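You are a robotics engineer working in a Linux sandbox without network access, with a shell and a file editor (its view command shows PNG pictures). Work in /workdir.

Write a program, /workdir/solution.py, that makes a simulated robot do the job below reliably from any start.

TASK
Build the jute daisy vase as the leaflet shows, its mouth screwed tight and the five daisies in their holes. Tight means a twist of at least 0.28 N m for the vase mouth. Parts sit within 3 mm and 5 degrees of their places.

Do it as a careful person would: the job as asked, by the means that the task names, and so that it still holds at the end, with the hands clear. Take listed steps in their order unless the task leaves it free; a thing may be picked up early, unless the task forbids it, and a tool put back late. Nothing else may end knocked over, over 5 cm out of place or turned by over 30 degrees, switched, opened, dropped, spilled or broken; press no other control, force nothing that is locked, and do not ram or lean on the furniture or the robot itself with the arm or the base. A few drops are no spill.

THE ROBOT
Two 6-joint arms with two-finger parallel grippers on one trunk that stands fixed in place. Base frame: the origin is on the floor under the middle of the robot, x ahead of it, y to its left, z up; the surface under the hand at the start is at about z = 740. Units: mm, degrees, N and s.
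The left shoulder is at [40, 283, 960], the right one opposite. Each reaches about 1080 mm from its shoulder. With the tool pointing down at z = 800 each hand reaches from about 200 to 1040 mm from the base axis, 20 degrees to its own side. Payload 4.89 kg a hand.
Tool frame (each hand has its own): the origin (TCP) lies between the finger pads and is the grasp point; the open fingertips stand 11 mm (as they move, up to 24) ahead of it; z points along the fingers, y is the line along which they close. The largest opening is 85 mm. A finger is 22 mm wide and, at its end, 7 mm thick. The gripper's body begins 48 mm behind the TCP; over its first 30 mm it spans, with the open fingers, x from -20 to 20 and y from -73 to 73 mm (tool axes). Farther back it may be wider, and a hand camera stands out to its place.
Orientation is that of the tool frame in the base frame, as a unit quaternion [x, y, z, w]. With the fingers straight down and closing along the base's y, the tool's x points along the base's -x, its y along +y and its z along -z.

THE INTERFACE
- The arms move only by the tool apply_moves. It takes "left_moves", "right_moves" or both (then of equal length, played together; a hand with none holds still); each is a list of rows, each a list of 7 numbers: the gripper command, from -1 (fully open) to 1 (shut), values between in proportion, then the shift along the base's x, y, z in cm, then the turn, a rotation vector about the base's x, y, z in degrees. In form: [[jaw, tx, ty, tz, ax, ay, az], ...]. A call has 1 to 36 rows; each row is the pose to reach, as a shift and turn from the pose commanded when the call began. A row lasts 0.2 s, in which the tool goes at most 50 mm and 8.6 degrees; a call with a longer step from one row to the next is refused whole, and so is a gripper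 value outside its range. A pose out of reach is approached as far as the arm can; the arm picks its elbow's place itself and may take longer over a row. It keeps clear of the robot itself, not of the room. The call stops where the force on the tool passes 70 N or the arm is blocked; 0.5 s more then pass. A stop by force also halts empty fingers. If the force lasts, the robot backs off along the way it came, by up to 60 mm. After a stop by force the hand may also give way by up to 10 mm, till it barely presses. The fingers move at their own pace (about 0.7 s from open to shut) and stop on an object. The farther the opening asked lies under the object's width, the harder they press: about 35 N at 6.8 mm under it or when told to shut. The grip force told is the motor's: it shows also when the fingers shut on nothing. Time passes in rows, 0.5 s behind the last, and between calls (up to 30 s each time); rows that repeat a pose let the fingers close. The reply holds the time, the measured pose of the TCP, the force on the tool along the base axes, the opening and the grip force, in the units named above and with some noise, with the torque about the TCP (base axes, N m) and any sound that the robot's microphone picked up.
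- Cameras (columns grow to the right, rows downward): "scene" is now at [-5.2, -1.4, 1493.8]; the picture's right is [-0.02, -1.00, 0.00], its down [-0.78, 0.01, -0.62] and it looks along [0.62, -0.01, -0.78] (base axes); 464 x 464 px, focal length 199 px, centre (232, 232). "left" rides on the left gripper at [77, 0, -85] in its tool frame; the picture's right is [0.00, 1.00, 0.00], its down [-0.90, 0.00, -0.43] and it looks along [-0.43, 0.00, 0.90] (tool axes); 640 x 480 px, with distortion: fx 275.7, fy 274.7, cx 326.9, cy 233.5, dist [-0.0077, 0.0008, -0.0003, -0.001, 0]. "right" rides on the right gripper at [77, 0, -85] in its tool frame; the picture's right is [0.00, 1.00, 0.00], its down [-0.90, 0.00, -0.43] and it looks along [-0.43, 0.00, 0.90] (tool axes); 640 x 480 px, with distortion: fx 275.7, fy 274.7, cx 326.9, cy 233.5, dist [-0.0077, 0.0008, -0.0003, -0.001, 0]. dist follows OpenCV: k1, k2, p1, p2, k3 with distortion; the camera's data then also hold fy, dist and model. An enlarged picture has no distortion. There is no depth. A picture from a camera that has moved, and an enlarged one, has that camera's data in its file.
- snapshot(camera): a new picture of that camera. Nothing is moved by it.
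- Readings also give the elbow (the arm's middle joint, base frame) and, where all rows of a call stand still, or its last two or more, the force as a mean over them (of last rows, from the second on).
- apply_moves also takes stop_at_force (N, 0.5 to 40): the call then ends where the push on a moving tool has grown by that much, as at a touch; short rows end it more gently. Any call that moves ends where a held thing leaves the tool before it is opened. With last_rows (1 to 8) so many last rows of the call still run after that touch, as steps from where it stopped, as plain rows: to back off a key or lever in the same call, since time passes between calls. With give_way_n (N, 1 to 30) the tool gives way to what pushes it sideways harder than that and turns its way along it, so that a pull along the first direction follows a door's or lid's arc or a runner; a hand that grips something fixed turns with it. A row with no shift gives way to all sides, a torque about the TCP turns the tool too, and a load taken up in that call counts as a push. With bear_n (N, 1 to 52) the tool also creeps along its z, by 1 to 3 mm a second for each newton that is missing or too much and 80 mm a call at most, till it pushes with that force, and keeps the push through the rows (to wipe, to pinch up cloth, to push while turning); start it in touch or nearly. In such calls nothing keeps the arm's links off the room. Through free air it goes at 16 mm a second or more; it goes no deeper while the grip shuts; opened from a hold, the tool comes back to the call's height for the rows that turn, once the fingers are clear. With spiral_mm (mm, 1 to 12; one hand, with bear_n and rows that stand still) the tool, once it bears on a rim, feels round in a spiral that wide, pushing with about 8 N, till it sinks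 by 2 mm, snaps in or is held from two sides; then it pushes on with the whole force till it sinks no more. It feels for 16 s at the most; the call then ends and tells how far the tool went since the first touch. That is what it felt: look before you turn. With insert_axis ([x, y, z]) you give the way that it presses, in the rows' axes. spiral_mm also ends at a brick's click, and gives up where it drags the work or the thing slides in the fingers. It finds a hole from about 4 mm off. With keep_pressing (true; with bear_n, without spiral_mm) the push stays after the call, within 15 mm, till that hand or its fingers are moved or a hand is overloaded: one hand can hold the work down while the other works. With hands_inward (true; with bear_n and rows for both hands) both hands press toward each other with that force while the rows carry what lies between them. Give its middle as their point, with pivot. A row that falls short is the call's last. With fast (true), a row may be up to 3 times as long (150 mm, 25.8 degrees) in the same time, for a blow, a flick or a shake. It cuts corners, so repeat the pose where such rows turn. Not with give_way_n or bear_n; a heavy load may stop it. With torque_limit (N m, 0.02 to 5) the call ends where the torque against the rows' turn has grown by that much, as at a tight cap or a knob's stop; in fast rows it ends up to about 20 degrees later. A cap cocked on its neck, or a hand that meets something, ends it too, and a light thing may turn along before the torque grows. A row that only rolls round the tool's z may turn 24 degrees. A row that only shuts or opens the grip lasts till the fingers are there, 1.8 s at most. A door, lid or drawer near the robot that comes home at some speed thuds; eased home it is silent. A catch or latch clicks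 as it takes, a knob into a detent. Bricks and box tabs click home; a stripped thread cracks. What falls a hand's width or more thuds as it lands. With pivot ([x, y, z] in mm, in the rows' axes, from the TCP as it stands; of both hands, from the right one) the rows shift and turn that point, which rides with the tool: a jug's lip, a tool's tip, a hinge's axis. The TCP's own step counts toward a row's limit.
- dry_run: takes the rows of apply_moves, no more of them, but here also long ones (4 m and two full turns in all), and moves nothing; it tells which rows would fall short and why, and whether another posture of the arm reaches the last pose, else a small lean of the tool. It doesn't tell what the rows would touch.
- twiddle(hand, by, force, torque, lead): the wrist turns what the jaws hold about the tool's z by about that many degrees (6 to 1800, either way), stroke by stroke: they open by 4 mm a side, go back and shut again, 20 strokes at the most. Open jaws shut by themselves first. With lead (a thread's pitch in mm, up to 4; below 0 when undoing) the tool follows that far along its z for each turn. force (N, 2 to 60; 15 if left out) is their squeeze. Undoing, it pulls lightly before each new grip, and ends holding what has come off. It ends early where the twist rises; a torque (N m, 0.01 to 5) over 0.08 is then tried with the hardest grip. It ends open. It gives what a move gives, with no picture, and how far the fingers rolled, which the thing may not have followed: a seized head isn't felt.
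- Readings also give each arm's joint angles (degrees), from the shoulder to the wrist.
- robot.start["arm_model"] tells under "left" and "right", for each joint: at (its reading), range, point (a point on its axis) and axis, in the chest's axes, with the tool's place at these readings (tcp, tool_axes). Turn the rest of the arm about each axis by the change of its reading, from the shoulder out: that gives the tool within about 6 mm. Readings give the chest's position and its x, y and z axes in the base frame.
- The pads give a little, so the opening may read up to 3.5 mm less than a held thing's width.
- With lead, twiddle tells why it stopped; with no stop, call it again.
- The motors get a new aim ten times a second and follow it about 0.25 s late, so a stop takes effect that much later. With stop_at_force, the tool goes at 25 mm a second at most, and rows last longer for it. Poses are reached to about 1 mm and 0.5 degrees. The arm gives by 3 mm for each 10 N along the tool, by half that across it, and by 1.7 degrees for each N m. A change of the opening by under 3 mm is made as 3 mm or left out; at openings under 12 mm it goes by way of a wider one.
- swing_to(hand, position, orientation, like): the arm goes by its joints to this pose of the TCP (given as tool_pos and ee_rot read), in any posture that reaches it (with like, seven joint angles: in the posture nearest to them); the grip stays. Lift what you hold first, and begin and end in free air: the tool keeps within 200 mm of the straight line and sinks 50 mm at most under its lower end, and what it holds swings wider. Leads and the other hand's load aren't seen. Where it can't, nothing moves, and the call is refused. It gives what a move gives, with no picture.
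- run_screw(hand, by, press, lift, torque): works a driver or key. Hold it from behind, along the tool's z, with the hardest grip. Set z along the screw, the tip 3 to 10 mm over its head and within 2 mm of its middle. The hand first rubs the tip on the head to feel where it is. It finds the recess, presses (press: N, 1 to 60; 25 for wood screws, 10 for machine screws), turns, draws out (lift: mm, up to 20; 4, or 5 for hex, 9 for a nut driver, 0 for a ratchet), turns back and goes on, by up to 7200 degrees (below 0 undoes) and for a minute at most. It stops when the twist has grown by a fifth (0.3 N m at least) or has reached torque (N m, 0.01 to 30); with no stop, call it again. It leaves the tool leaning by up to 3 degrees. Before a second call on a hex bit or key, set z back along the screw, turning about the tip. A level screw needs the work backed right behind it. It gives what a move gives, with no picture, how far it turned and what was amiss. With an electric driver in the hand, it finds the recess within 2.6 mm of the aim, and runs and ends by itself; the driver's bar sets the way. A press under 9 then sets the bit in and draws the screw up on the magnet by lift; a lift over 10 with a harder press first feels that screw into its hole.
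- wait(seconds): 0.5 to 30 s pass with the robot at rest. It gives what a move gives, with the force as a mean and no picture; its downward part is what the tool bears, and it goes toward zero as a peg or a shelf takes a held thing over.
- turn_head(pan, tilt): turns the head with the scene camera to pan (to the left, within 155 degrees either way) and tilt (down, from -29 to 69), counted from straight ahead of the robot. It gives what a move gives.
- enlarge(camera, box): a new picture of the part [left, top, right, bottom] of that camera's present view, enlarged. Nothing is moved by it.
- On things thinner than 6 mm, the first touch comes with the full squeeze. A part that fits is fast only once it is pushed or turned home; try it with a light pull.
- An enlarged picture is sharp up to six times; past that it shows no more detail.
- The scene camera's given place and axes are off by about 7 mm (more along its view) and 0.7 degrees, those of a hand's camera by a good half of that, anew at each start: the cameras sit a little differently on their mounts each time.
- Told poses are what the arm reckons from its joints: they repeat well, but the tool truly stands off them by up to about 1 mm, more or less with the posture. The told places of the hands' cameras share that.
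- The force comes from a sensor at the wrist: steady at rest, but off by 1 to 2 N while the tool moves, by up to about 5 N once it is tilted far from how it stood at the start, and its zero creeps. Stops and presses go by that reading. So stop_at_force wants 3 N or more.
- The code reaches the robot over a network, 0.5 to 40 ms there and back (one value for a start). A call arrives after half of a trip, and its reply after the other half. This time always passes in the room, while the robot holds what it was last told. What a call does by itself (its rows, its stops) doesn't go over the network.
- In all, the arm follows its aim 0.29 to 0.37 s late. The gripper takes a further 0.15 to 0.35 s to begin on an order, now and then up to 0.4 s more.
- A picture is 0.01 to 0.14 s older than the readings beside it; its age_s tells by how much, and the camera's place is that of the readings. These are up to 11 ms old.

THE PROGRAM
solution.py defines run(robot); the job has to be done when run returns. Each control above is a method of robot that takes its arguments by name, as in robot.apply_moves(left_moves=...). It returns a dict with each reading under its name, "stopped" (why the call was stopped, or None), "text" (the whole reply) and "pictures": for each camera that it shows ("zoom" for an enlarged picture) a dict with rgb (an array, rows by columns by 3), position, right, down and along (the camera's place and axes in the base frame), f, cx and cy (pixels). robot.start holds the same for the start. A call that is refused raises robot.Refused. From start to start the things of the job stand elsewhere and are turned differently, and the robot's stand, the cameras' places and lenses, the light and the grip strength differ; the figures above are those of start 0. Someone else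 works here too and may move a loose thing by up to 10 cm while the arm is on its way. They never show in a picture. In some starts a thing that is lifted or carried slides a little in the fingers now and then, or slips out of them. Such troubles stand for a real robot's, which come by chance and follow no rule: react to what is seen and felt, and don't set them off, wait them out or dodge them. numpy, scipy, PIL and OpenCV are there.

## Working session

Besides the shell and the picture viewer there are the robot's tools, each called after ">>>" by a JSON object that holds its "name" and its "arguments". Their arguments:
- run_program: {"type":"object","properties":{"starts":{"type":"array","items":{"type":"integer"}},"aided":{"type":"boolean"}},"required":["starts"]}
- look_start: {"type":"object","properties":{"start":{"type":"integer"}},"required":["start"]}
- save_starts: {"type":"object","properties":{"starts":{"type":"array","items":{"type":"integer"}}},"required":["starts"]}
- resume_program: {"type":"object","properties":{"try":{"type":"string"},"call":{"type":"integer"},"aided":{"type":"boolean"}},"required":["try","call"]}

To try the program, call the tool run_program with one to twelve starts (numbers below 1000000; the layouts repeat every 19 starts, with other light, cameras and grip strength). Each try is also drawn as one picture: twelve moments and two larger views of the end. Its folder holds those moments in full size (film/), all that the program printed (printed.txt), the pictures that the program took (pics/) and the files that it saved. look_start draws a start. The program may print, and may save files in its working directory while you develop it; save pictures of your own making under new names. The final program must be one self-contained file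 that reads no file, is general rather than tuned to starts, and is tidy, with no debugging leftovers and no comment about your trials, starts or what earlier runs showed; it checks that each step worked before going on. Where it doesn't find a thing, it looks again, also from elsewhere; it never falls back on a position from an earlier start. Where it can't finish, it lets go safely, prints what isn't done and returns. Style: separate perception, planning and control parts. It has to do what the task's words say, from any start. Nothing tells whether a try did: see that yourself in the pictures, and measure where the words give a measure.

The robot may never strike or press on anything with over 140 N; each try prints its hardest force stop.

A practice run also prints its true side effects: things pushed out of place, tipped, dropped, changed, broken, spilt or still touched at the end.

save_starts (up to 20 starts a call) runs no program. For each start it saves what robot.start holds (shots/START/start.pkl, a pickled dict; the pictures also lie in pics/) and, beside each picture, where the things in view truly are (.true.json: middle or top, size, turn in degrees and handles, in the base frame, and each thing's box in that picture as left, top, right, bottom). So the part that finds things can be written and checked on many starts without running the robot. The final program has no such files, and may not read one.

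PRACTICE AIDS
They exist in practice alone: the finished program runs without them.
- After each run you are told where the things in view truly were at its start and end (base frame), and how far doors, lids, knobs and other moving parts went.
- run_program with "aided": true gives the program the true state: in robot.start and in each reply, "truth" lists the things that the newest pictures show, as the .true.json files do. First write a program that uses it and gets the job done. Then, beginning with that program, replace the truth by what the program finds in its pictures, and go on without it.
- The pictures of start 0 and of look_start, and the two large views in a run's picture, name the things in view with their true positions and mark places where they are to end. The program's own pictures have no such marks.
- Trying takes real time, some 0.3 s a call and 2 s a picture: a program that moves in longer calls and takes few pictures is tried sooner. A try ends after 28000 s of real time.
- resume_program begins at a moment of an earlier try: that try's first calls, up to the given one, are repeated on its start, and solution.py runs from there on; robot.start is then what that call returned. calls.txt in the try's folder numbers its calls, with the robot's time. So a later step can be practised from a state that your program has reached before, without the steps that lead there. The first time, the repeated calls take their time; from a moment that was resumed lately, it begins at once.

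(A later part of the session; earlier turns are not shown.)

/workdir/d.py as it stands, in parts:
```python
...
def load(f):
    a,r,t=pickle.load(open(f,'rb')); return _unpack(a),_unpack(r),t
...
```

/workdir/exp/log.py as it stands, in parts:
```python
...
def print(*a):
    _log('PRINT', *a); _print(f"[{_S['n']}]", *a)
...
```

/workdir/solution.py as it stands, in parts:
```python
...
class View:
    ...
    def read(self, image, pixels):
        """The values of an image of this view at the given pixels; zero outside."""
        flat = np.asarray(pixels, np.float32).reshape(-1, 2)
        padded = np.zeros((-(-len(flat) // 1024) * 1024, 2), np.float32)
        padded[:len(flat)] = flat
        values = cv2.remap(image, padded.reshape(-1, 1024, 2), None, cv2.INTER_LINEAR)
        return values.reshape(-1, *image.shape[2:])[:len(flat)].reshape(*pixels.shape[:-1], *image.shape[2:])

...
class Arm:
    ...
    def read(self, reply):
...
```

```bash
cd /workdir && export OMP_NUM_THREADS=1 && cat > t_light.py <<'E'
import pickle,numpy as np,cv2
rows=[]
for s in [*range(19),*range(100,180)]:
    d=pickle.load(open(f'shots/{s}/start.pkl','rb')); r=[s]
    for c in ('scene','left','right'):
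        im=np.asarray(d['pictures'][c]['rgb'],np.float32)
        g=cv2.GaussianBlur(im,(0,0),2)+4
        b=np.log(g[...,2]/g[...,0]); m=b>max(np.percentile(b,99)-0.25,0.15)
        col=np.median(im[m],0) if m.sum()>200 else np.full(3,np.nan)
        grey=im.mean(2); noise=np.median(np.abs(grey-cv2.GaussianBlur(grey,(0,0),1.2))[m]) if m.sum()>200 else np.nan
        g1=np.hypot(*np.gradient(cv2.GaussianBlur(grey,(0,0),.5))); g2=np.hypot(*np.gradient(cv2.GaussianBlur(grey,(0,0),2)))
        r+=[col.mean(),np.log(col[2]/col[0]),noise/col.mean()*100,np.percentile(g1,99.7)/np.percentile(g2,99.7),(im.max(2)>250).mean()*100]
    rows.append(r)
A=np.array(rows); np.save('light.npy',A)
for k,c in enumerate(('scene','left','right')):
    for j,n in enumerate(('bright','b/r','noise%','sharp','clip%')):
        v=A[:,1+5*k+j]; ok=np.isfinite(v); o=np.argsort(v[ok]); S=A[ok,0].astype(int); v=v[ok]
        print(c,n,'med %.2f'%np.median(v),'low',[f'{S[i]}:{v[i]:.2f}' for i in o[:3]],'high',[f'{S[i]}:{v[i]:.2f}' for i in o[-3:]])
E
python3 t_light.py
```

```text
scene bright med 147.00 low ['164:97.67', '158:101.33', '160:103.00'] high ['168:189.33', '16:192.00', '152:207.00']
scene b/r med 0.43 low ['142:0.29', '148:0.31', '138:0.31'] high ['155:0.58', '119:0.62', '161:0.70']
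scene noise% med 0.88 low ['10:0.41', '155:0.42', '123:0.47'] high ['8:1.80', '149:1.80', '164:1.83']
scene sharp med 2.84 low ['114:2.37', '156:2.37', '103:2.41'] high ['112:3.45', '7:3.48', '128:3.83']
scene clip% med 2.52 low ['15:0.00', '178:0.00', '172:0.00'] high ['6:9.62', '141:10.28', '152:16.86']
left bright med 122.33 low ['178:92.00', '11:96.67', '136:100.00'] high ['131:155.33', '134:156.67', '142:176.33']
left b/r med 0.40 low ['102:0.23', '0:0.24', '111:0.25'] high ['10:0.53', '156:0.56', '176:0.59']
left noise% med 0.68 low ['142:0.26', '104:0.33', '171:0.37'] high ['112:1.17', '117:1.17', '178:1.29']
left sharp med 2.18 low ['158:1.74', '135:1.76', '178:1.77'] high ['16:2.71', '174:2.72', '118:2.77']
left clip% med 2.50 low ['1:0.00', '8:0.00', '11:0.00'] high ['157:13.28', '142:13.57', '153:13.64']
right bright med 134.67 low ['164:99.00', '122:99.67', '178:106.33'] high ['111:180.00', '119:180.33', '167:217.00']
right b/r med 0.37 low ['111:0.19', '0:0.20', '115:0.21'] high ['129:0.54', '155:0.54', '156:0.55']
right noise% med 0.64 low ['0:0.30', '2:0.32', '128:0.34'] high ['15:1.15', '152:1.16', '113:1.18']
right sharp med 2.16 low ['158:1.63', '150:1.68', '160:1.73'] high ['133:2.65', '118:2.74', '147:2.74']
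right clip% med 0.86 low ['5:0.00', '13:0.00', '106:0.00'] high ['125:13.37', '127:27.55', '167:52.67']
```

```bash
cd /workdir && ls && wc -l src/*.py && cat build.sh && ./build.sh exp/log.py && python -c "import ast;ast.parse(open('solution.py').read())" && wc -l solution.py && df -h . && free -m
```

```text
a.txt
build.sh
d.py
dev.py
dl.sh
e.py
ed.py
exp
fix.pkl
lg.sh
light.npy
ll.sh
lst.py
m1.png
m2.png
m3.png
mont.py
pics
res.sh
resa.sh
runs
shots
solution.py
src
start0
t.py
t_b.py
t_cal.py
t_cal2.py
t_col.py
t_det.py
t_det2.py
t_det3.py
t_dim.py
t_dim2.py
t_e.py
t_fin.py
t_fit.py
t_fix.py
t_fp.py
t_h.py
t_lean.py
t_light.py
t_mem.py
t_ortho.py
t_plan.py
t_plan2.py
t_rack.py
t_tint.py
tints.pkl
tools.py
v.png
    18 src/10_head.py
    93 src/20_geometry.py
   171 src/22_kit.py
    69 src/24_world.py
   154 src/30_views.py
   147 src/32_edges.py
    65 src/34_fixtures.py
   313 src/36_parts.py
   165 src/38_close.py
   215 src/50_motion.py
   227 src/52_grasps.py
   176 src/60_control.py
   465 src/70_job.py
  2278 total
#!/bin/sh
cd /workdir && cat src/*.py "$@" > solution.py && python3 -c "import ast;ast.parse(open('solution.py').read())" && wc -l solution.py
2379 solution.py
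2379 solution.py
Filesystem      Size  Used Avail Use% Mounted on
/dev/vda        252G   13G   69G  16% /
               total        used        free      shared  buff/cache   available
Mem:            3984         381        3346          13         495        3603
Swap:              0           0           0
```

```bash
cd /workdir; cat exp/log.py
```

```text
# ---- dev logging ----
import pickle as _pk, time as _t, os as _os, traceback as _tb
np.set_printoptions(precision=2, suppress=True, linewidth=200)
_S = {'n': 0, 'clock': 0, 'truth': None, 'k': 0, 'job': None}
_print = print
def _log(*a):
    with open('log.txt', 'a') as f: _print(f"[{_S['n']} {_S['clock']:.0f}]", *a, file=f)
def print(*a):
    _log('PRINT', *a); _print(f"[{_S['n']}]", *a)
class _Robot:
    def __init__(s, r): s._r = r; s.start = r.start; s.Refused = r.Refused
    def __getattr__(s, name):
        f = getattr(s._r, name)
        def call(**kw):
            _S['n'] += 1
            r = f(**kw); _S['clock'] = r.get('clock', _S['clock'])
            if r.get('truth'): _S['truth'] = r['truth']
            if r.get('stopped'): _log('   stop:', r['stopped'][:150])
            for l in r['text'].split('\n'):
                if 'heard' in l or 'rolled' in l or 'short' in l[:60] or 'went since' in l: _log('   >>', l[:200])
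            return r
        return call
def _near(kind, pos):
    w = {'stem': 'five', 'vase': 'vase m', 'post': 'vase f'}.get(kind.name.split()[0], kind.name.split()[0])
    T = [t for t in _S['truth'] or [] if t['name'].startswith(w)]
    if not T: return ''
    t = min(T, key=lambda t: norm(np.array(t['centre']) - pos))
    return f"err {pos - t['centre']} true tilt {t['tilt']} yaw {t['yaw']}"
def _p(p): return f"{p.kind.name} at {p.pose.pos} tilt {angle_between(p.pose.axis, Z):.1f} score {p.score:.2f} " + _near(p.kind, p.pose((p.kind.top + p.kind.bottom) / 2 * Z))
def _pack(o):
    if isinstance(o, View): return ('V', o.rgb.astype(np.uint8), np.packbits(o.valid > 0.5), o.f, o.centre, _pack(o.told), _pack(o.pose), o.camera.name, _pack(o.camera.correction), o.camera.blue)
    if isinstance(o, Pose): return ('P', o.pos, o.rot)
    if isinstance(o, Part): return ('T', o.kind.name, _pack(o.pose), o.score)
    if isinstance(o, Kind): return ('K', o.name)
    if isinstance(o, World): return ('W', *(_pack(x) for x in (o.board, o.post, o.leaflet, o.loose, o.built)))
    if isinstance(o, (list, tuple)): return [_pack(x) for x in o]
    return o
def _wrap(name, show, save=True):
    f = globals()[name]
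    def g(*a, **k):
        packed = _pack(a) if save else None
        t = _t.process_time(); r = f(*a, **k); _log(' ', name, show(r, *a), f'({_t.process_time() - t:.1f}s)')
        if save:
            _S['k'] += 1
            _pk.dump((packed, _pack(r), _S['truth']), open(f"d{_S['n']:03d}_{name}{_S['k']}.pkl", 'wb'))
        return r
    globals()[name] = g
_wrap('refit', lambda r, v, p: _p(r) + f' moved {norm(r.pose.pos - p.pose.pos):.1f}')
_wrap('fit_base', lambda r, v, b: f'{v.camera.name} {b.kind.name} shift {r.pose.pos - b.pose.pos} score {r.score:.2f}')
for _n in ('fit_held', 'fit_held_daisy'): _wrap(_n, lambda r, v, h, t, *a: _p(r) + f' slid {t.local(r.pose.pos) - h.pose.pos} turned {rotation_vector(t.rot.T @ r.pose.rot @ h.pose.rot.T)}')
_wrap('block_offset', lambda r, v, b: f'{v.camera.name} {r}')
_wrap('is_there', lambda r, v, p: f'{r} {fit_part([v], p.kind, p.pose, [0.7, 0.7, 0.7, 1, 1, 1], FINE[1:]).score:.2f}')
for _n in ('fit_built', 'fit_planted'): _wrap(_n, lambda r, v, k, s, *a: _p(r) + f' off {r.pose.pos - s.pos}')
_wrap('fit_caught', lambda r, *a: _p(r))
_wrap('find_parts', lambda r, *a: ''.join('\n      ' + _p(p) for p in r))
_wrap('plan_move', lambda r, w, st, p, *a: 'None' if r is None else f'{p.kind.name} side {r.grasp.side} builds {r.builds} slant {r.grasp.slant} lean {angle_between(r.grasp.tool.axis, -Z):.0f} w {r.grasp.width} cost {r.grasp.cost:.1f}', False)
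def _wrapm(cls, name, show):
    f = getattr(cls, name)
    def g(s, *a, **k):
        r = f(s, *a, **k); _log(' ', name, show(s, r, *a)); return r
    setattr(cls, name, g)
_wrapm(Arm, 'feel', lambda s, r, g, f: f'{r} left {s.pose.pos - g.pos} F {s.force} gap {s.gap} sq {s.squeeze}')
_wrapm(Arm, 'grip', lambda s, r, w, u: f'{r} gap {s.gap} of {w} squeeze {s.squeeze}')
_wrapm(Arm, 'screw', lambda s, r, d, *a: f'{d:.0f} {r} roll {s.roll:.0f} F {s.force}')
_wrapm(Arm, 'wind_up', lambda s, r, t: f'{r:.2f}')
_KINDS = {k.name: k for k in (*ROUND_KINDS, *DAISY_KINDS, POST)}
def _unpack(o):
    if isinstance(o, list): return [_unpack(x) for x in o]
    if isinstance(o, tuple) and o and isinstance(o[0], str):
        if o[0] == 'P': return Pose(o[1], o[2])
        if o[0] == 'T': return Part(_KINDS[o[1]], _unpack(o[2]), o[3])
        if o[0] == 'K': return _KINDS[o[1]]
        if o[0] == 'W': return World(*(_unpack(x) for x in o[1:]))
        if o[0] == 'V':
            v = View.__new__(View); v.derived = {}; v.rgb = o[1].astype(np.float32); h, w = v.rgb.shape[:2]
            v.valid = np.unpackbits(o[2])[:h * w].reshape(h, w).astype(np.float32); v.f, v.centre = o[3], o[4]
            v.told, v.pose = _unpack(o[5]), _unpack(o[6]); v.camera = Camera(o[7], _unpack(o[8]), o[9]); return v
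    return o
_RESUME = None
_stock = Job.take_stock
def _take_stock(s):
    if _RESUME is None: return _stock(s)
    import base64
    w, s.side, cams = _pk.loads(base64.b64decode(_RESUME[1])); s.world = _unpack(w); s.ready = True
    for c in (s.head.camera, *(a.camera for a in s.arms.values())): c.correction, c.blue = _unpack(cams[c.name][0]), cams[c.name][1]
    for a in s.arms.values(): a.asked_gap = a.gap
Job.take_stock = _take_stock
def _state(job):
    _pk.dump((_pack(job.world), job.side, {c.name: (_pack(c.correction), c.blue) for c in (job.head.camera, *(a.camera for a in job.arms.values()))}), open(f"s{_S['n']:03d}.pkl", 'wb'))
_adv = Job.advance
def _advance(s, step):
    _log('STEP', step.kind.name); _state(s); return _adv(s, step)
Job.advance = _advance
_run = run
def run(robot):
    r = _Robot(robot)
    if _RESUME: _S['n'] = _RESUME[0]; r.start = r.wait(seconds=0.5)
    try: _run(r)
    except Exception: print(_tb.format_exc()[-900:])
```

```bash
cd /workdir; cat src/10_head.py src/20_geometry.py src/22_kit.py src/24_world.py src/30_views.py
```

```text
"""Builds the jute daisy vase: five rings, the screwed mouth, the stem block and five daisies.

Parts of this file: kit and geometry, perception, planning, control, and the job itself.
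Lengths are in mm and angles in degrees; poses are in the base frame unless said otherwise.
"""
from collections import Counter
from contextlib import contextmanager, suppress
from copy import copy
from dataclasses import dataclass, field, replace
from functools import lru_cache
from itertools import combinations, product

import cv2
import numpy as np
from scipy import ndimage
from scipy.optimize import least_squares
from scipy.spatial.transform import Rotation

# ======================================================================================
# Geometry
# ======================================================================================

X, Y, Z = np.eye(3)


def unit(v):
    v = np.asarray(v, float)
    return v / np.linalg.norm(v, axis=-1, keepdims=True)


def norm(v):
    return np.linalg.norm(v, axis=-1)


def angle_between(a, b):
    return np.degrees(np.arccos(np.clip(np.sum(unit(a) * unit(b), -1), -1, 1)))


def signed_angle(a, b, axis):
    return np.degrees(np.arctan2(np.cross(a, b) @ axis, a @ b - (a @ axis) * (b @ axis)))


def heading(degrees):
    return np.array([np.cos(np.radians(degrees)), np.sin(np.radians(degrees)), 0.0])


def turn(axis, degrees):
    return cv2.Rodrigues(unit(axis) * np.radians(degrees))[0]


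def turn_onto(a, b):
    """The least rotation that takes direction a to direction b."""
    axis = np.cross(a, b)
    return turn(axis, angle_between(a, b)) if norm(axis) > 1e-9 else np.eye(3)


def rotation_vector(rot):
    return np.degrees(Rotation.from_matrix(rot).as_rotvec())


def turn_between(a, b):
    """The angle between two orientations."""
    return np.degrees(np.arccos(np.clip((np.sum(a * b) - 1) / 2, -1, 1)))


def frame(z, x=None):
    """Axes with the given z, and with x as near to the given one as can be."""
    z = unit(z)
    x = np.asarray(x, float) if x is not None else X if abs(z[0]) < 0.8 else Y
    x = unit(x - z * (x @ z))
    return np.column_stack([x, np.cross(z, x), z])


def at_height(point, z):
    return np.array([point[0], point[1], z])


class Pose:
    """A rigid placement. Calling it takes points from its own frame to the outer one."""

    def __init__(self, pos=(0, 0, 0), rot=np.eye(3)):
        self.pos, self.rot = np.array(pos, float), np.array(rot, float)

    def __call__(self, points):
        return np.asarray(points, float) @ self.rot.T + self.pos

    def __matmul__(self, other):
        return Pose(self(other.pos), self.rot @ other.rot)

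    def local(self, points):
        return (np.asarray(points, float) - self.pos) @ self.rot

    def inverse(self):
        return Pose(-self.pos @ self.rot, self.rot.T)

    def shifted(self, by):
        return Pose(self.pos + by, self.rot)

    def turned(self, rot, about):
        return Pose(about + rot @ (self.pos - about), rot @ self.rot)

    @property
    def axis(self):
        return self.rot[:, 2]


def small_pose(v):
    """A pose from three shifts and three turns."""
    return Pose(v[:3], cv2.Rodrigues(np.radians(np.asarray(v[3:6], float)))[0])


@dataclass(frozen=True)
class Cylinder:
    """A cylinder along z, in the frame of the thing that it belongs to."""
    low: float
    high: float
    radius: float
    bevel: float = 0.0
    x: float = 0.0
    y: float = 0.0

    def distance(self, p):
        out = np.hypot(p[..., 0] - self.x, p[..., 1] - self.y) - self.radius
        return corner_distance(np.stack([out, np.maximum(self.low - p[..., 2], p[..., 2] - self.high)], -1))

    def surface(self, spacing=6.0):
        heights = np.linspace(self.low, self.high, int((self.high - self.low) / spacing) + 2)
        around = np.linspace(0, 360, max(4, int(2 * np.pi * self.radius / spacing)), endpoint=False)
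        return np.array([self.radius * heading(a) + [self.x, self.y, z] for a in around for z in heights])


@dataclass(frozen=True)
class Box:
    """A box along the axes of the thing that it belongs to, between two corners."""
    low: tuple
    high: tuple

    def distance(self, p):
        return corner_distance(np.maximum(np.subtract(self.low, p), np.subtract(p, self.high)))

    def surface(self, spacing=np.inf):
        """Points along the twelve edges."""
        ticks = [np.linspace(a, b, int((b - a) / spacing) + 2) for a, b in zip(self.low, self.high)]
        points = np.array(list(product(*ticks)))
        return points[np.sum((points == self.low) | (points == self.high), 1) >= 2]


def corner_distance(beyond):
    return norm(np.maximum(beyond, 0)) + np.minimum(beyond.max(-1), 0)


# ======================================================================================
# The kit and the robot's hand
# ======================================================================================

TABLE_Z = 740.0
BOARD_Z = TABLE_Z + 9


@dataclass(frozen=True)
class Kind:
    """A kind of part. Its z points up once it is built in; the first body is the one to grip."""
    name: str
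    shape: str
    tint: tuple          # log red/green, log blue/green and log brightness, against the board's
    bodies: tuple
    bores: tuple = ()

    @property
    def radius(self):
        return self.bodies[0].radius

    @property
    def soft(self):
        """Whether it gives between the fingers."""
        return self.shape in ("ring", "daisy")

    @property
    def pinch(self):
        """How far under its width the fingers are to shut."""
        return {"ring": 0.44 * self.radius, "daisy": 0.58 * self.radius}.get(self.shape, 10.0)

    @property
    def top(self):
        return max(body.high for body in self.bodies)

    @property
    def bottom(self):
        return min(body.low for body in self.bodies)


def ring(name, diameter, tint):
    return Kind(f"{name} ring", "ring", tint, (Cylinder(-9.5, 9.5, diameter / 2, 2.3),), (Cylinder(-9.5, 9.5, 14.65),))


def daisy(name, diameter, length, tint):
    return Kind(f"{name} daisy", "daisy", tint,
                (Cylinder(-4.5, 4.5, diameter / 2, 0.7), Cylinder(4.5 - length, -4.5, 2.3)))


HOLE_DEPTH = 22.0
HOLES = {"middle": (0, 0), "far": (19.2, 0), "near": (-19.2, 0), "left": (0, 19.2), "right": (0, -19.2)}
RINGS = (ring("green", 47, (-0.05, -0.56, 0.03)), ring("cream", 55, (0.23, -0.25, 0.60)),
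         ring("red", 59, (0.98, -0.25, -0.13)), ring("beige", 52, (0.34, -0.39, 0.32)),
         ring("purple", 43, (0.32, 0.09, 0.24)))
MOUTH = Kind("vase mouth", "mouth", (0.41, -0.44, 0.04), (Cylinder(-3, 15, 29.8, 1.0), Cylinder(-15, -3, 20)),
             (Cylinder(1, 15, 26.05), Cylinder(-15, 1, 14.6)))
BLOCK = Kind("stem block", "block", (0.30, -0.45, 0.52), (Cylinder(-13, 13, 25.15),),
             tuple(Cylinder(13 - HOLE_DEPTH, 13, 2.83, 0, *at) for at in HOLES.values()))
SHORT = daisy("short red", 29, 57, (1.02, -0.24, -0.40))
MIDDLING = daisy("middling white", 29, 79, (0.22, -0.21, 0.30))
TALL = daisy("tall pink", 42, 103, (0.64, -0.08, 0.00))
POST = Kind("post", "post", (0.17, -0.22, 0.74), (Cylinder(-15, -2.5, 13.5), Cylinder(-2.5, 0, 11)))
ROUND_KINDS = (*RINGS, MOUTH, BLOCK)
DAISY_KINDS = (SHORT, MIDDLING, TALL)
THREAD_LENGTH, THREAD_PITCH = 9.0, 3.0

# The board's frame lies in the middle of its top, the leaflet's in the middle of its lower edge.
BOARD = Box((-110, -330, -9), (110, 330, 0))
NEST = Box((-53, -53, 0), (53, 53, 16))
RACK = Box((42, -318, 0), (69, -84, 24))
RACK_HOLES = [(55, -201 + 48 * k) for k in range(-2, 3)]
RACK_HOLE_DEPTH = 22.0
POST_HEIGHT = 126.0
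LEAFLET = Box((0, -210, 0), (100, 210, 282))
LEAFLET_LEAN = 20.0
WALL_BEHIND_LEAFLET = 140.0


@dataclass(eq=False)
class Part:
    kind: Kind
    pose: Pose
    score: float = 0.0

    def distance(self, points):
        local = self.pose.local(points)
        return np.min([body.distance(local) for body in self.kind.bodies], 0)

    def hulls(self, grow=0.0):
        return [self.pose(Cylinder(b.low - grow, b.high + grow, b.radius + grow).surface()) for b in self.kind.bodies]


@dataclass(frozen=True)
class Step:
    """One part of the leaflet: what it is put on, and where it then sits in that thing's frame."""
    kind: Kind
    base: Kind
    places: tuple


def daisy_step(kind, *holes):
    return Step(kind, BLOCK, tuple((*HOLES[hole], BLOCK.bores[0].low - kind.bottom) for hole in holes))


STEPS = (*(Step(kind, POST, ((0, 0, -101 + 19 * k),)) for k, kind in enumerate(RINGS)),
         Step(MOUTH, POST, ((0, 0, THREAD_LENGTH),)), Step(BLOCK, MOUTH, ((0, 0, 14),)),
         *[daisy_step(SHORT, "left", "right")] * 2, *[daisy_step(MIDDLING, "far", "near")] * 2,
         daisy_step(TALL, "middle"))


MAX_GAP = 85.0


def tip_ahead(gap):
    """How far the fingertips stand ahead of the TCP at this opening."""
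    return np.sqrt(57.15 ** 2 - (gap / 2 - 4.9) ** 2) - 32.0


def finger_boxes(gap):
    """The two fingers in the tool frame, from their tips back."""
    y, z = gap / 2, tip_ahead(gap)
    steps = ((11, 7, 0, 6), (11, 13, 6, 28), (14, 22, 28, 40), (19, 32, 40, 62))
    return [Box((-x, min(s * y, s * (y + thick)), z - back), (x, max(s * y, s * (y + thick)), z - front))
            for x, thick, front, back in steps for s in (1, -1)]


HAND_BOXES = (Box((-20, -24, -70), (20, 24, -48)), Box((-20, -68, -90), (20, 68, -55)),
              Box((-37, -37, -160), (37, 37, -90)), Box((-54, -16, -122), (-31, 16, -80)),
              Box((64, -23, -116), (98, 23, -81)))


@dataclass(eq=False)
class World:
    """What the robot knows of the table: the fixtures, the loose parts and the parts built in."""
    board: Pose
    post: Part
    leaflet: Pose = None
    loose: list = field(default_factory=list)
    built: list = field(default_factory=list)
    failed: list = field(default_factory=list)      # grasps that have led to trouble in the present step

    def steps_left(self):
        steps = list(STEPS)
        for part in self.built:
            steps.remove(next(step for step in steps if step.kind is part.kind))
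        return steps

    def base_of(self, step):
        return next(part for part in [self.post, *self.built] if part.kind is step.base)

    def vase_top(self):
        return max(part.pose.pos[2] + part.kind.top for part in [self.post, *self.built])

    def grounded(self, points):
        """The points on the board or the table that lie under the given ones."""
        on_board = np.all(np.abs(self.board.local(points)[..., :2]) < BOARD.high[:2], -1)
        return points * [1, 1, 0] + np.where(on_board, BOARD_Z, TABLE_Z)[..., None] * Z

    def flowers(self):
        """The hulls of the daisies that stand in the vase."""
        return [hull for part in self.built if part.kind in DAISY_KINDS for hull in part.hulls(1)]

    @contextmanager
    def reserved(self, kind, seat):
        """Keeps the hands clear of a seat in which a part may be."""
        part = Part(kind, seat)
        self.loose.append(part)
        try:
            yield part
        finally:
            self.loose.remove(part)

    def leaflet_face(self):
        return self.leaflet @ Pose(rot=turn(Y, LEAFLET_LEAN))

    def fixture_hulls(self):
        hulls = [self.board(box.surface()) for box in (NEST, RACK)]
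        return hulls if self.leaflet is None else [*hulls, self.leaflet_face()(LEAFLET.surface(30))]

    def fixture_distances(self, points):
        local = self.board.local(points)
        distances = [np.minimum(points[..., 2] - TABLE_Z, BOARD.distance(local)), NEST.distance(local),
                     RACK.distance(local), Cylinder(-POST_HEIGHT, 0, 14).distance(self.post.pose.local(points))]
        if self.leaflet is not None:
            distances += [LEAFLET.distance(self.leaflet_face().local(points)),
                          WALL_BEHIND_LEAFLET - self.leaflet.local(points)[..., 0]]
        return distances

    def distances(self, points, without=()):
        """How far the points are from each thing; parts that are far from all of them are left out."""
        flat = points.reshape(-1, 3)
        around = Box(flat.min(0, initial=np.inf), flat.max(0, initial=-np.inf))
        near = [part for part in self.loose + self.built if part not in without
                and around.distance(part.pose.pos) < 30 + max(part.kind.radius + 5, -part.kind.bottom)]
        return np.array(self.fixture_distances(points) + [part.distance(points) for part in near])

    def distance(self, points, without=()):
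        return self.distances(points, without).min(0)


# ======================================================================================
# Perception: pictures and camera calibration
# ======================================================================================

MOUNT = Pose([76.5, 0, -84.3], frame([-np.sin(np.radians(25.55)), 0, np.cos(np.radians(25.55))], Y))
HAND_FOCAL, HAND_CENTRE, HAND_SIZE = 275.2, np.array([326.9, 233.5]), np.array([640, 480])


@dataclass(eq=False)
class Camera:
    """What is known of a camera: how it sits off its told place, and how it shows the board's blue."""
    name: str
    correction: Pose = Pose()
    blue: np.ndarray = None

    def tint(self, rgb, like=None):
        """Colours against the board's. A channel that is burnt out is taken to be as bright as suits the given tint."""
        level = np.log(rgb + 4) - self.blue
        if like is not None:
            balance = np.array([like[0], 0, like[1]])
            level = np.where(rgb > 248, (level - balance).max(-1, keepdims=True) + balance, level)
        return np.stack([level[..., 0] - level[..., 1], level[..., 2] - level[..., 1], level.mean(-1)], -1)


class View:
    """An undistorted picture with the place it was taken from."""

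    def __init__(self, picture, camera):
        self.rgb = np.ascontiguousarray(picture["rgb"], np.float32)
        self.told = Pose(picture["position"], frame(picture["along"], picture["right"]))
        self.f = float(picture["f"])
        self.centre = np.array([picture["cx"], picture["cy"]]) - 0.5
        self.camera = camera
        self.pose = self.told @ camera.correction
        self.valid = np.ones(self.rgb.shape[:2], np.float32)
        self.derived = {}

    def seen_from(self, pose):
        """The same picture, with the camera taken to be at the given pose."""
        other = copy(self)
        other.pose, other.valid = pose, self.valid.copy()
        return other

    def project(self, points):
        v = self.pose.local(points)
        return v[..., :2] / np.maximum(v[..., 2:], 1e-3) * self.f + self.centre

    def ray(self, pixels):
        v = (np.asarray(pixels, float) - self.centre) / self.f
        return unit(np.concatenate([v, np.ones_like(v[..., :1])], -1) @ self.pose.rot.T)

    def pixel_size(self, point):
        return self.pose.local(point)[..., 2] / self.f

    def hide(self, points):
        """Marks the pixels that the hull of the given points covers as showing nothing."""
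        points = points[self.pose.local(points)[:, 2] > 10]
        if len(points) > 2:
            cv2.fillConvexPoly(self.valid, cv2.convexHull(np.round(self.project(points)).astype(np.int32)), 0)

    def hide_hand(self, tool, gap):
        for box in finger_boxes(gap) + list(HAND_BOXES[:2] if self.camera.name != "scene" else HAND_BOXES):
            self.hide(tool(box.surface()))

    def read(self, image, pixels):
        """The values of an image of this view at the given pixels; zero outside."""
        flat = np.asarray(pixels, np.float32).reshape(-1, 2)
        padded = np.zeros((-(-len(flat) // 1024) * 1024, 2), np.float32)
        padded[:len(flat)] = flat
        values = cv2.remap(image, padded.reshape(-1, 1024, 2), None, cv2.INTER_LINEAR)
        return values.reshape(-1, *image.shape[2:])[:len(flat)].reshape(*pixels.shape[:-1], *image.shape[2:])

    def sample(self, image, points):
        return self.read(image, self.project(points))

    def sees(self, points):
        return self.sample(self.valid, points) > 0.99


def per_picture(make):
    """Keeps an image that is worked out of a view for as long as the picture itself."""
    def kept(view, *args):
        if (make, args) not in view.derived:
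            view.derived[make, args] = make(view, *args)
        return view.derived[make, args]

    return kept


def plane_grid(centre, reach, step):
    x, y = np.meshgrid(*(np.arange(-r, r + step / 2, step) for r in reach), indexing="ij")
    return np.dstack([x, y, np.zeros_like(x)]) + centre


def seen_mean(views, images, points, least=1):
    """The mean of the images at the given points, over the views that show them."""
    seen = [view.sees(points) for view in views]
    total = sum(view.sample(image, points) * shows for view, image, shows in zip(views, images, seen))
    return total / np.maximum(np.sum(seen, 0), least)


def matched_pixels(views, grid):
    """Pixel pairs that show the same spot, found in copies of the views laid flat on the grid."""
    flats = []
    for view in views:
        grey = cv2.GaussianBlur(np.log(view.sample(view.rgb, grid) + 20), (0, 0), 1.0)
        seen = cv2.erode(view.sees(grid).astype(np.uint8), np.ones((27, 27)), borderValue=0)
        flats.append((grey, seen))
    half, reach, pairs = 10, 24, []
    for (i, (a, seen_a)), (j, (b, seen_b)) in combinations(enumerate(flats), 2):
        both = seen_a & seen_b
        both[:half + reach] = both[-half - reach:] = both[:, :half + reach] = both[:, -half - reach:] = 0
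        corners = cv2.goodFeaturesToTrack(a.mean(2), 120, 0.002, 9, mask=both, blockSize=9)
        for col, row in np.zeros((0, 2), int) if corners is None else corners[:, 0].astype(int):
            wide = half + reach
            score = cv2.matchTemplate(b[row - wide:row + wide + 1, col - wide:col + wide + 1],
                                      a[row - half:row + half + 1, col - half:col + half + 1], cv2.TM_CCOEFF_NORMED)
            r, c = np.unravel_index(np.argmax(score), score.shape)
            if score[r, c] < 0.9 or not (0 < r < 2 * reach and 0 < c < 2 * reach):
                continue
            patch = score[r - 1:r + 2, c - 1:c + 2].astype(float)
            slope = np.array([patch[2, 1] - patch[0, 1], patch[1, 2] - patch[1, 0]]) / 2
            mixed = (patch[2, 2] + patch[0, 0] - patch[0, 2] - patch[2, 0]) / 4
            bend = -np.array([[np.diff(patch[:, 1], 2)[0], mixed], [mixed, np.diff(patch[1], 2)[0]]])
            if np.linalg.eigvalsh(bend)[0] < 0.004:
                continue
            shift = np.array([r, c]) - reach + np.linalg.solve(bend, slope)
            there = grid[row, col] + np.append(shift, 0) * norm(grid[0, 1] - grid[0, 0])
            pairs.append((i, j, views[i].project(grid[row, col]), views[j].project(there)))
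    return pairs


def calibrate(views, grid):
    """Finds how each hand's camera sits off its told place, such that matched rays meet."""
    cameras = list(dict.fromkeys(view.camera for view in views))
    first, second, pixels_a, pixels_b = (np.array(column) for column in zip(*matched_pixels(views, grid)))
    local = [np.array([views[k].ray(p) @ views[k].pose.rot for k, p in zip(index, pixels)])
             for index, pixels in ((first, pixels_a), (second, pixels_b))]

    def misses(v):
        mounts, slack = v[:6 * len(cameras)].reshape(-1, 6), v[6 * len(cameras):].reshape(-1, 6)
        poses = [view.told @ small_pose(mounts[cameras.index(view.camera)] + s) for view, s in zip(views, slack)]
        origins, rots = np.array([p.pos for p in poses]), np.array([p.rot for p in poses])
        across = unit(np.cross(np.einsum("nij,nj->ni", rots[first], local[0]),
                               np.einsum("nij,nj->ni", rots[second], local[1])))
        miss = np.sum((origins[first] - origins[second]) * across, 1) / 0.3
        return np.concatenate([miss / (1 + miss ** 2 / 2) ** 0.45, (mounts / [4, 4, 4, 0.5, 0.5, 0.5]).ravel(),
                               (slack / [0.3, 0.3, 0.3, 0.05, 0.05, 0.05]).ravel()])

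    fit = least_squares(misses, np.zeros(6 * (len(cameras) + len(views))), max_nfev=60)
    for camera, mount in zip(cameras, fit.x.reshape(-1, 6)):
        camera.correction = small_pose(mount)
```

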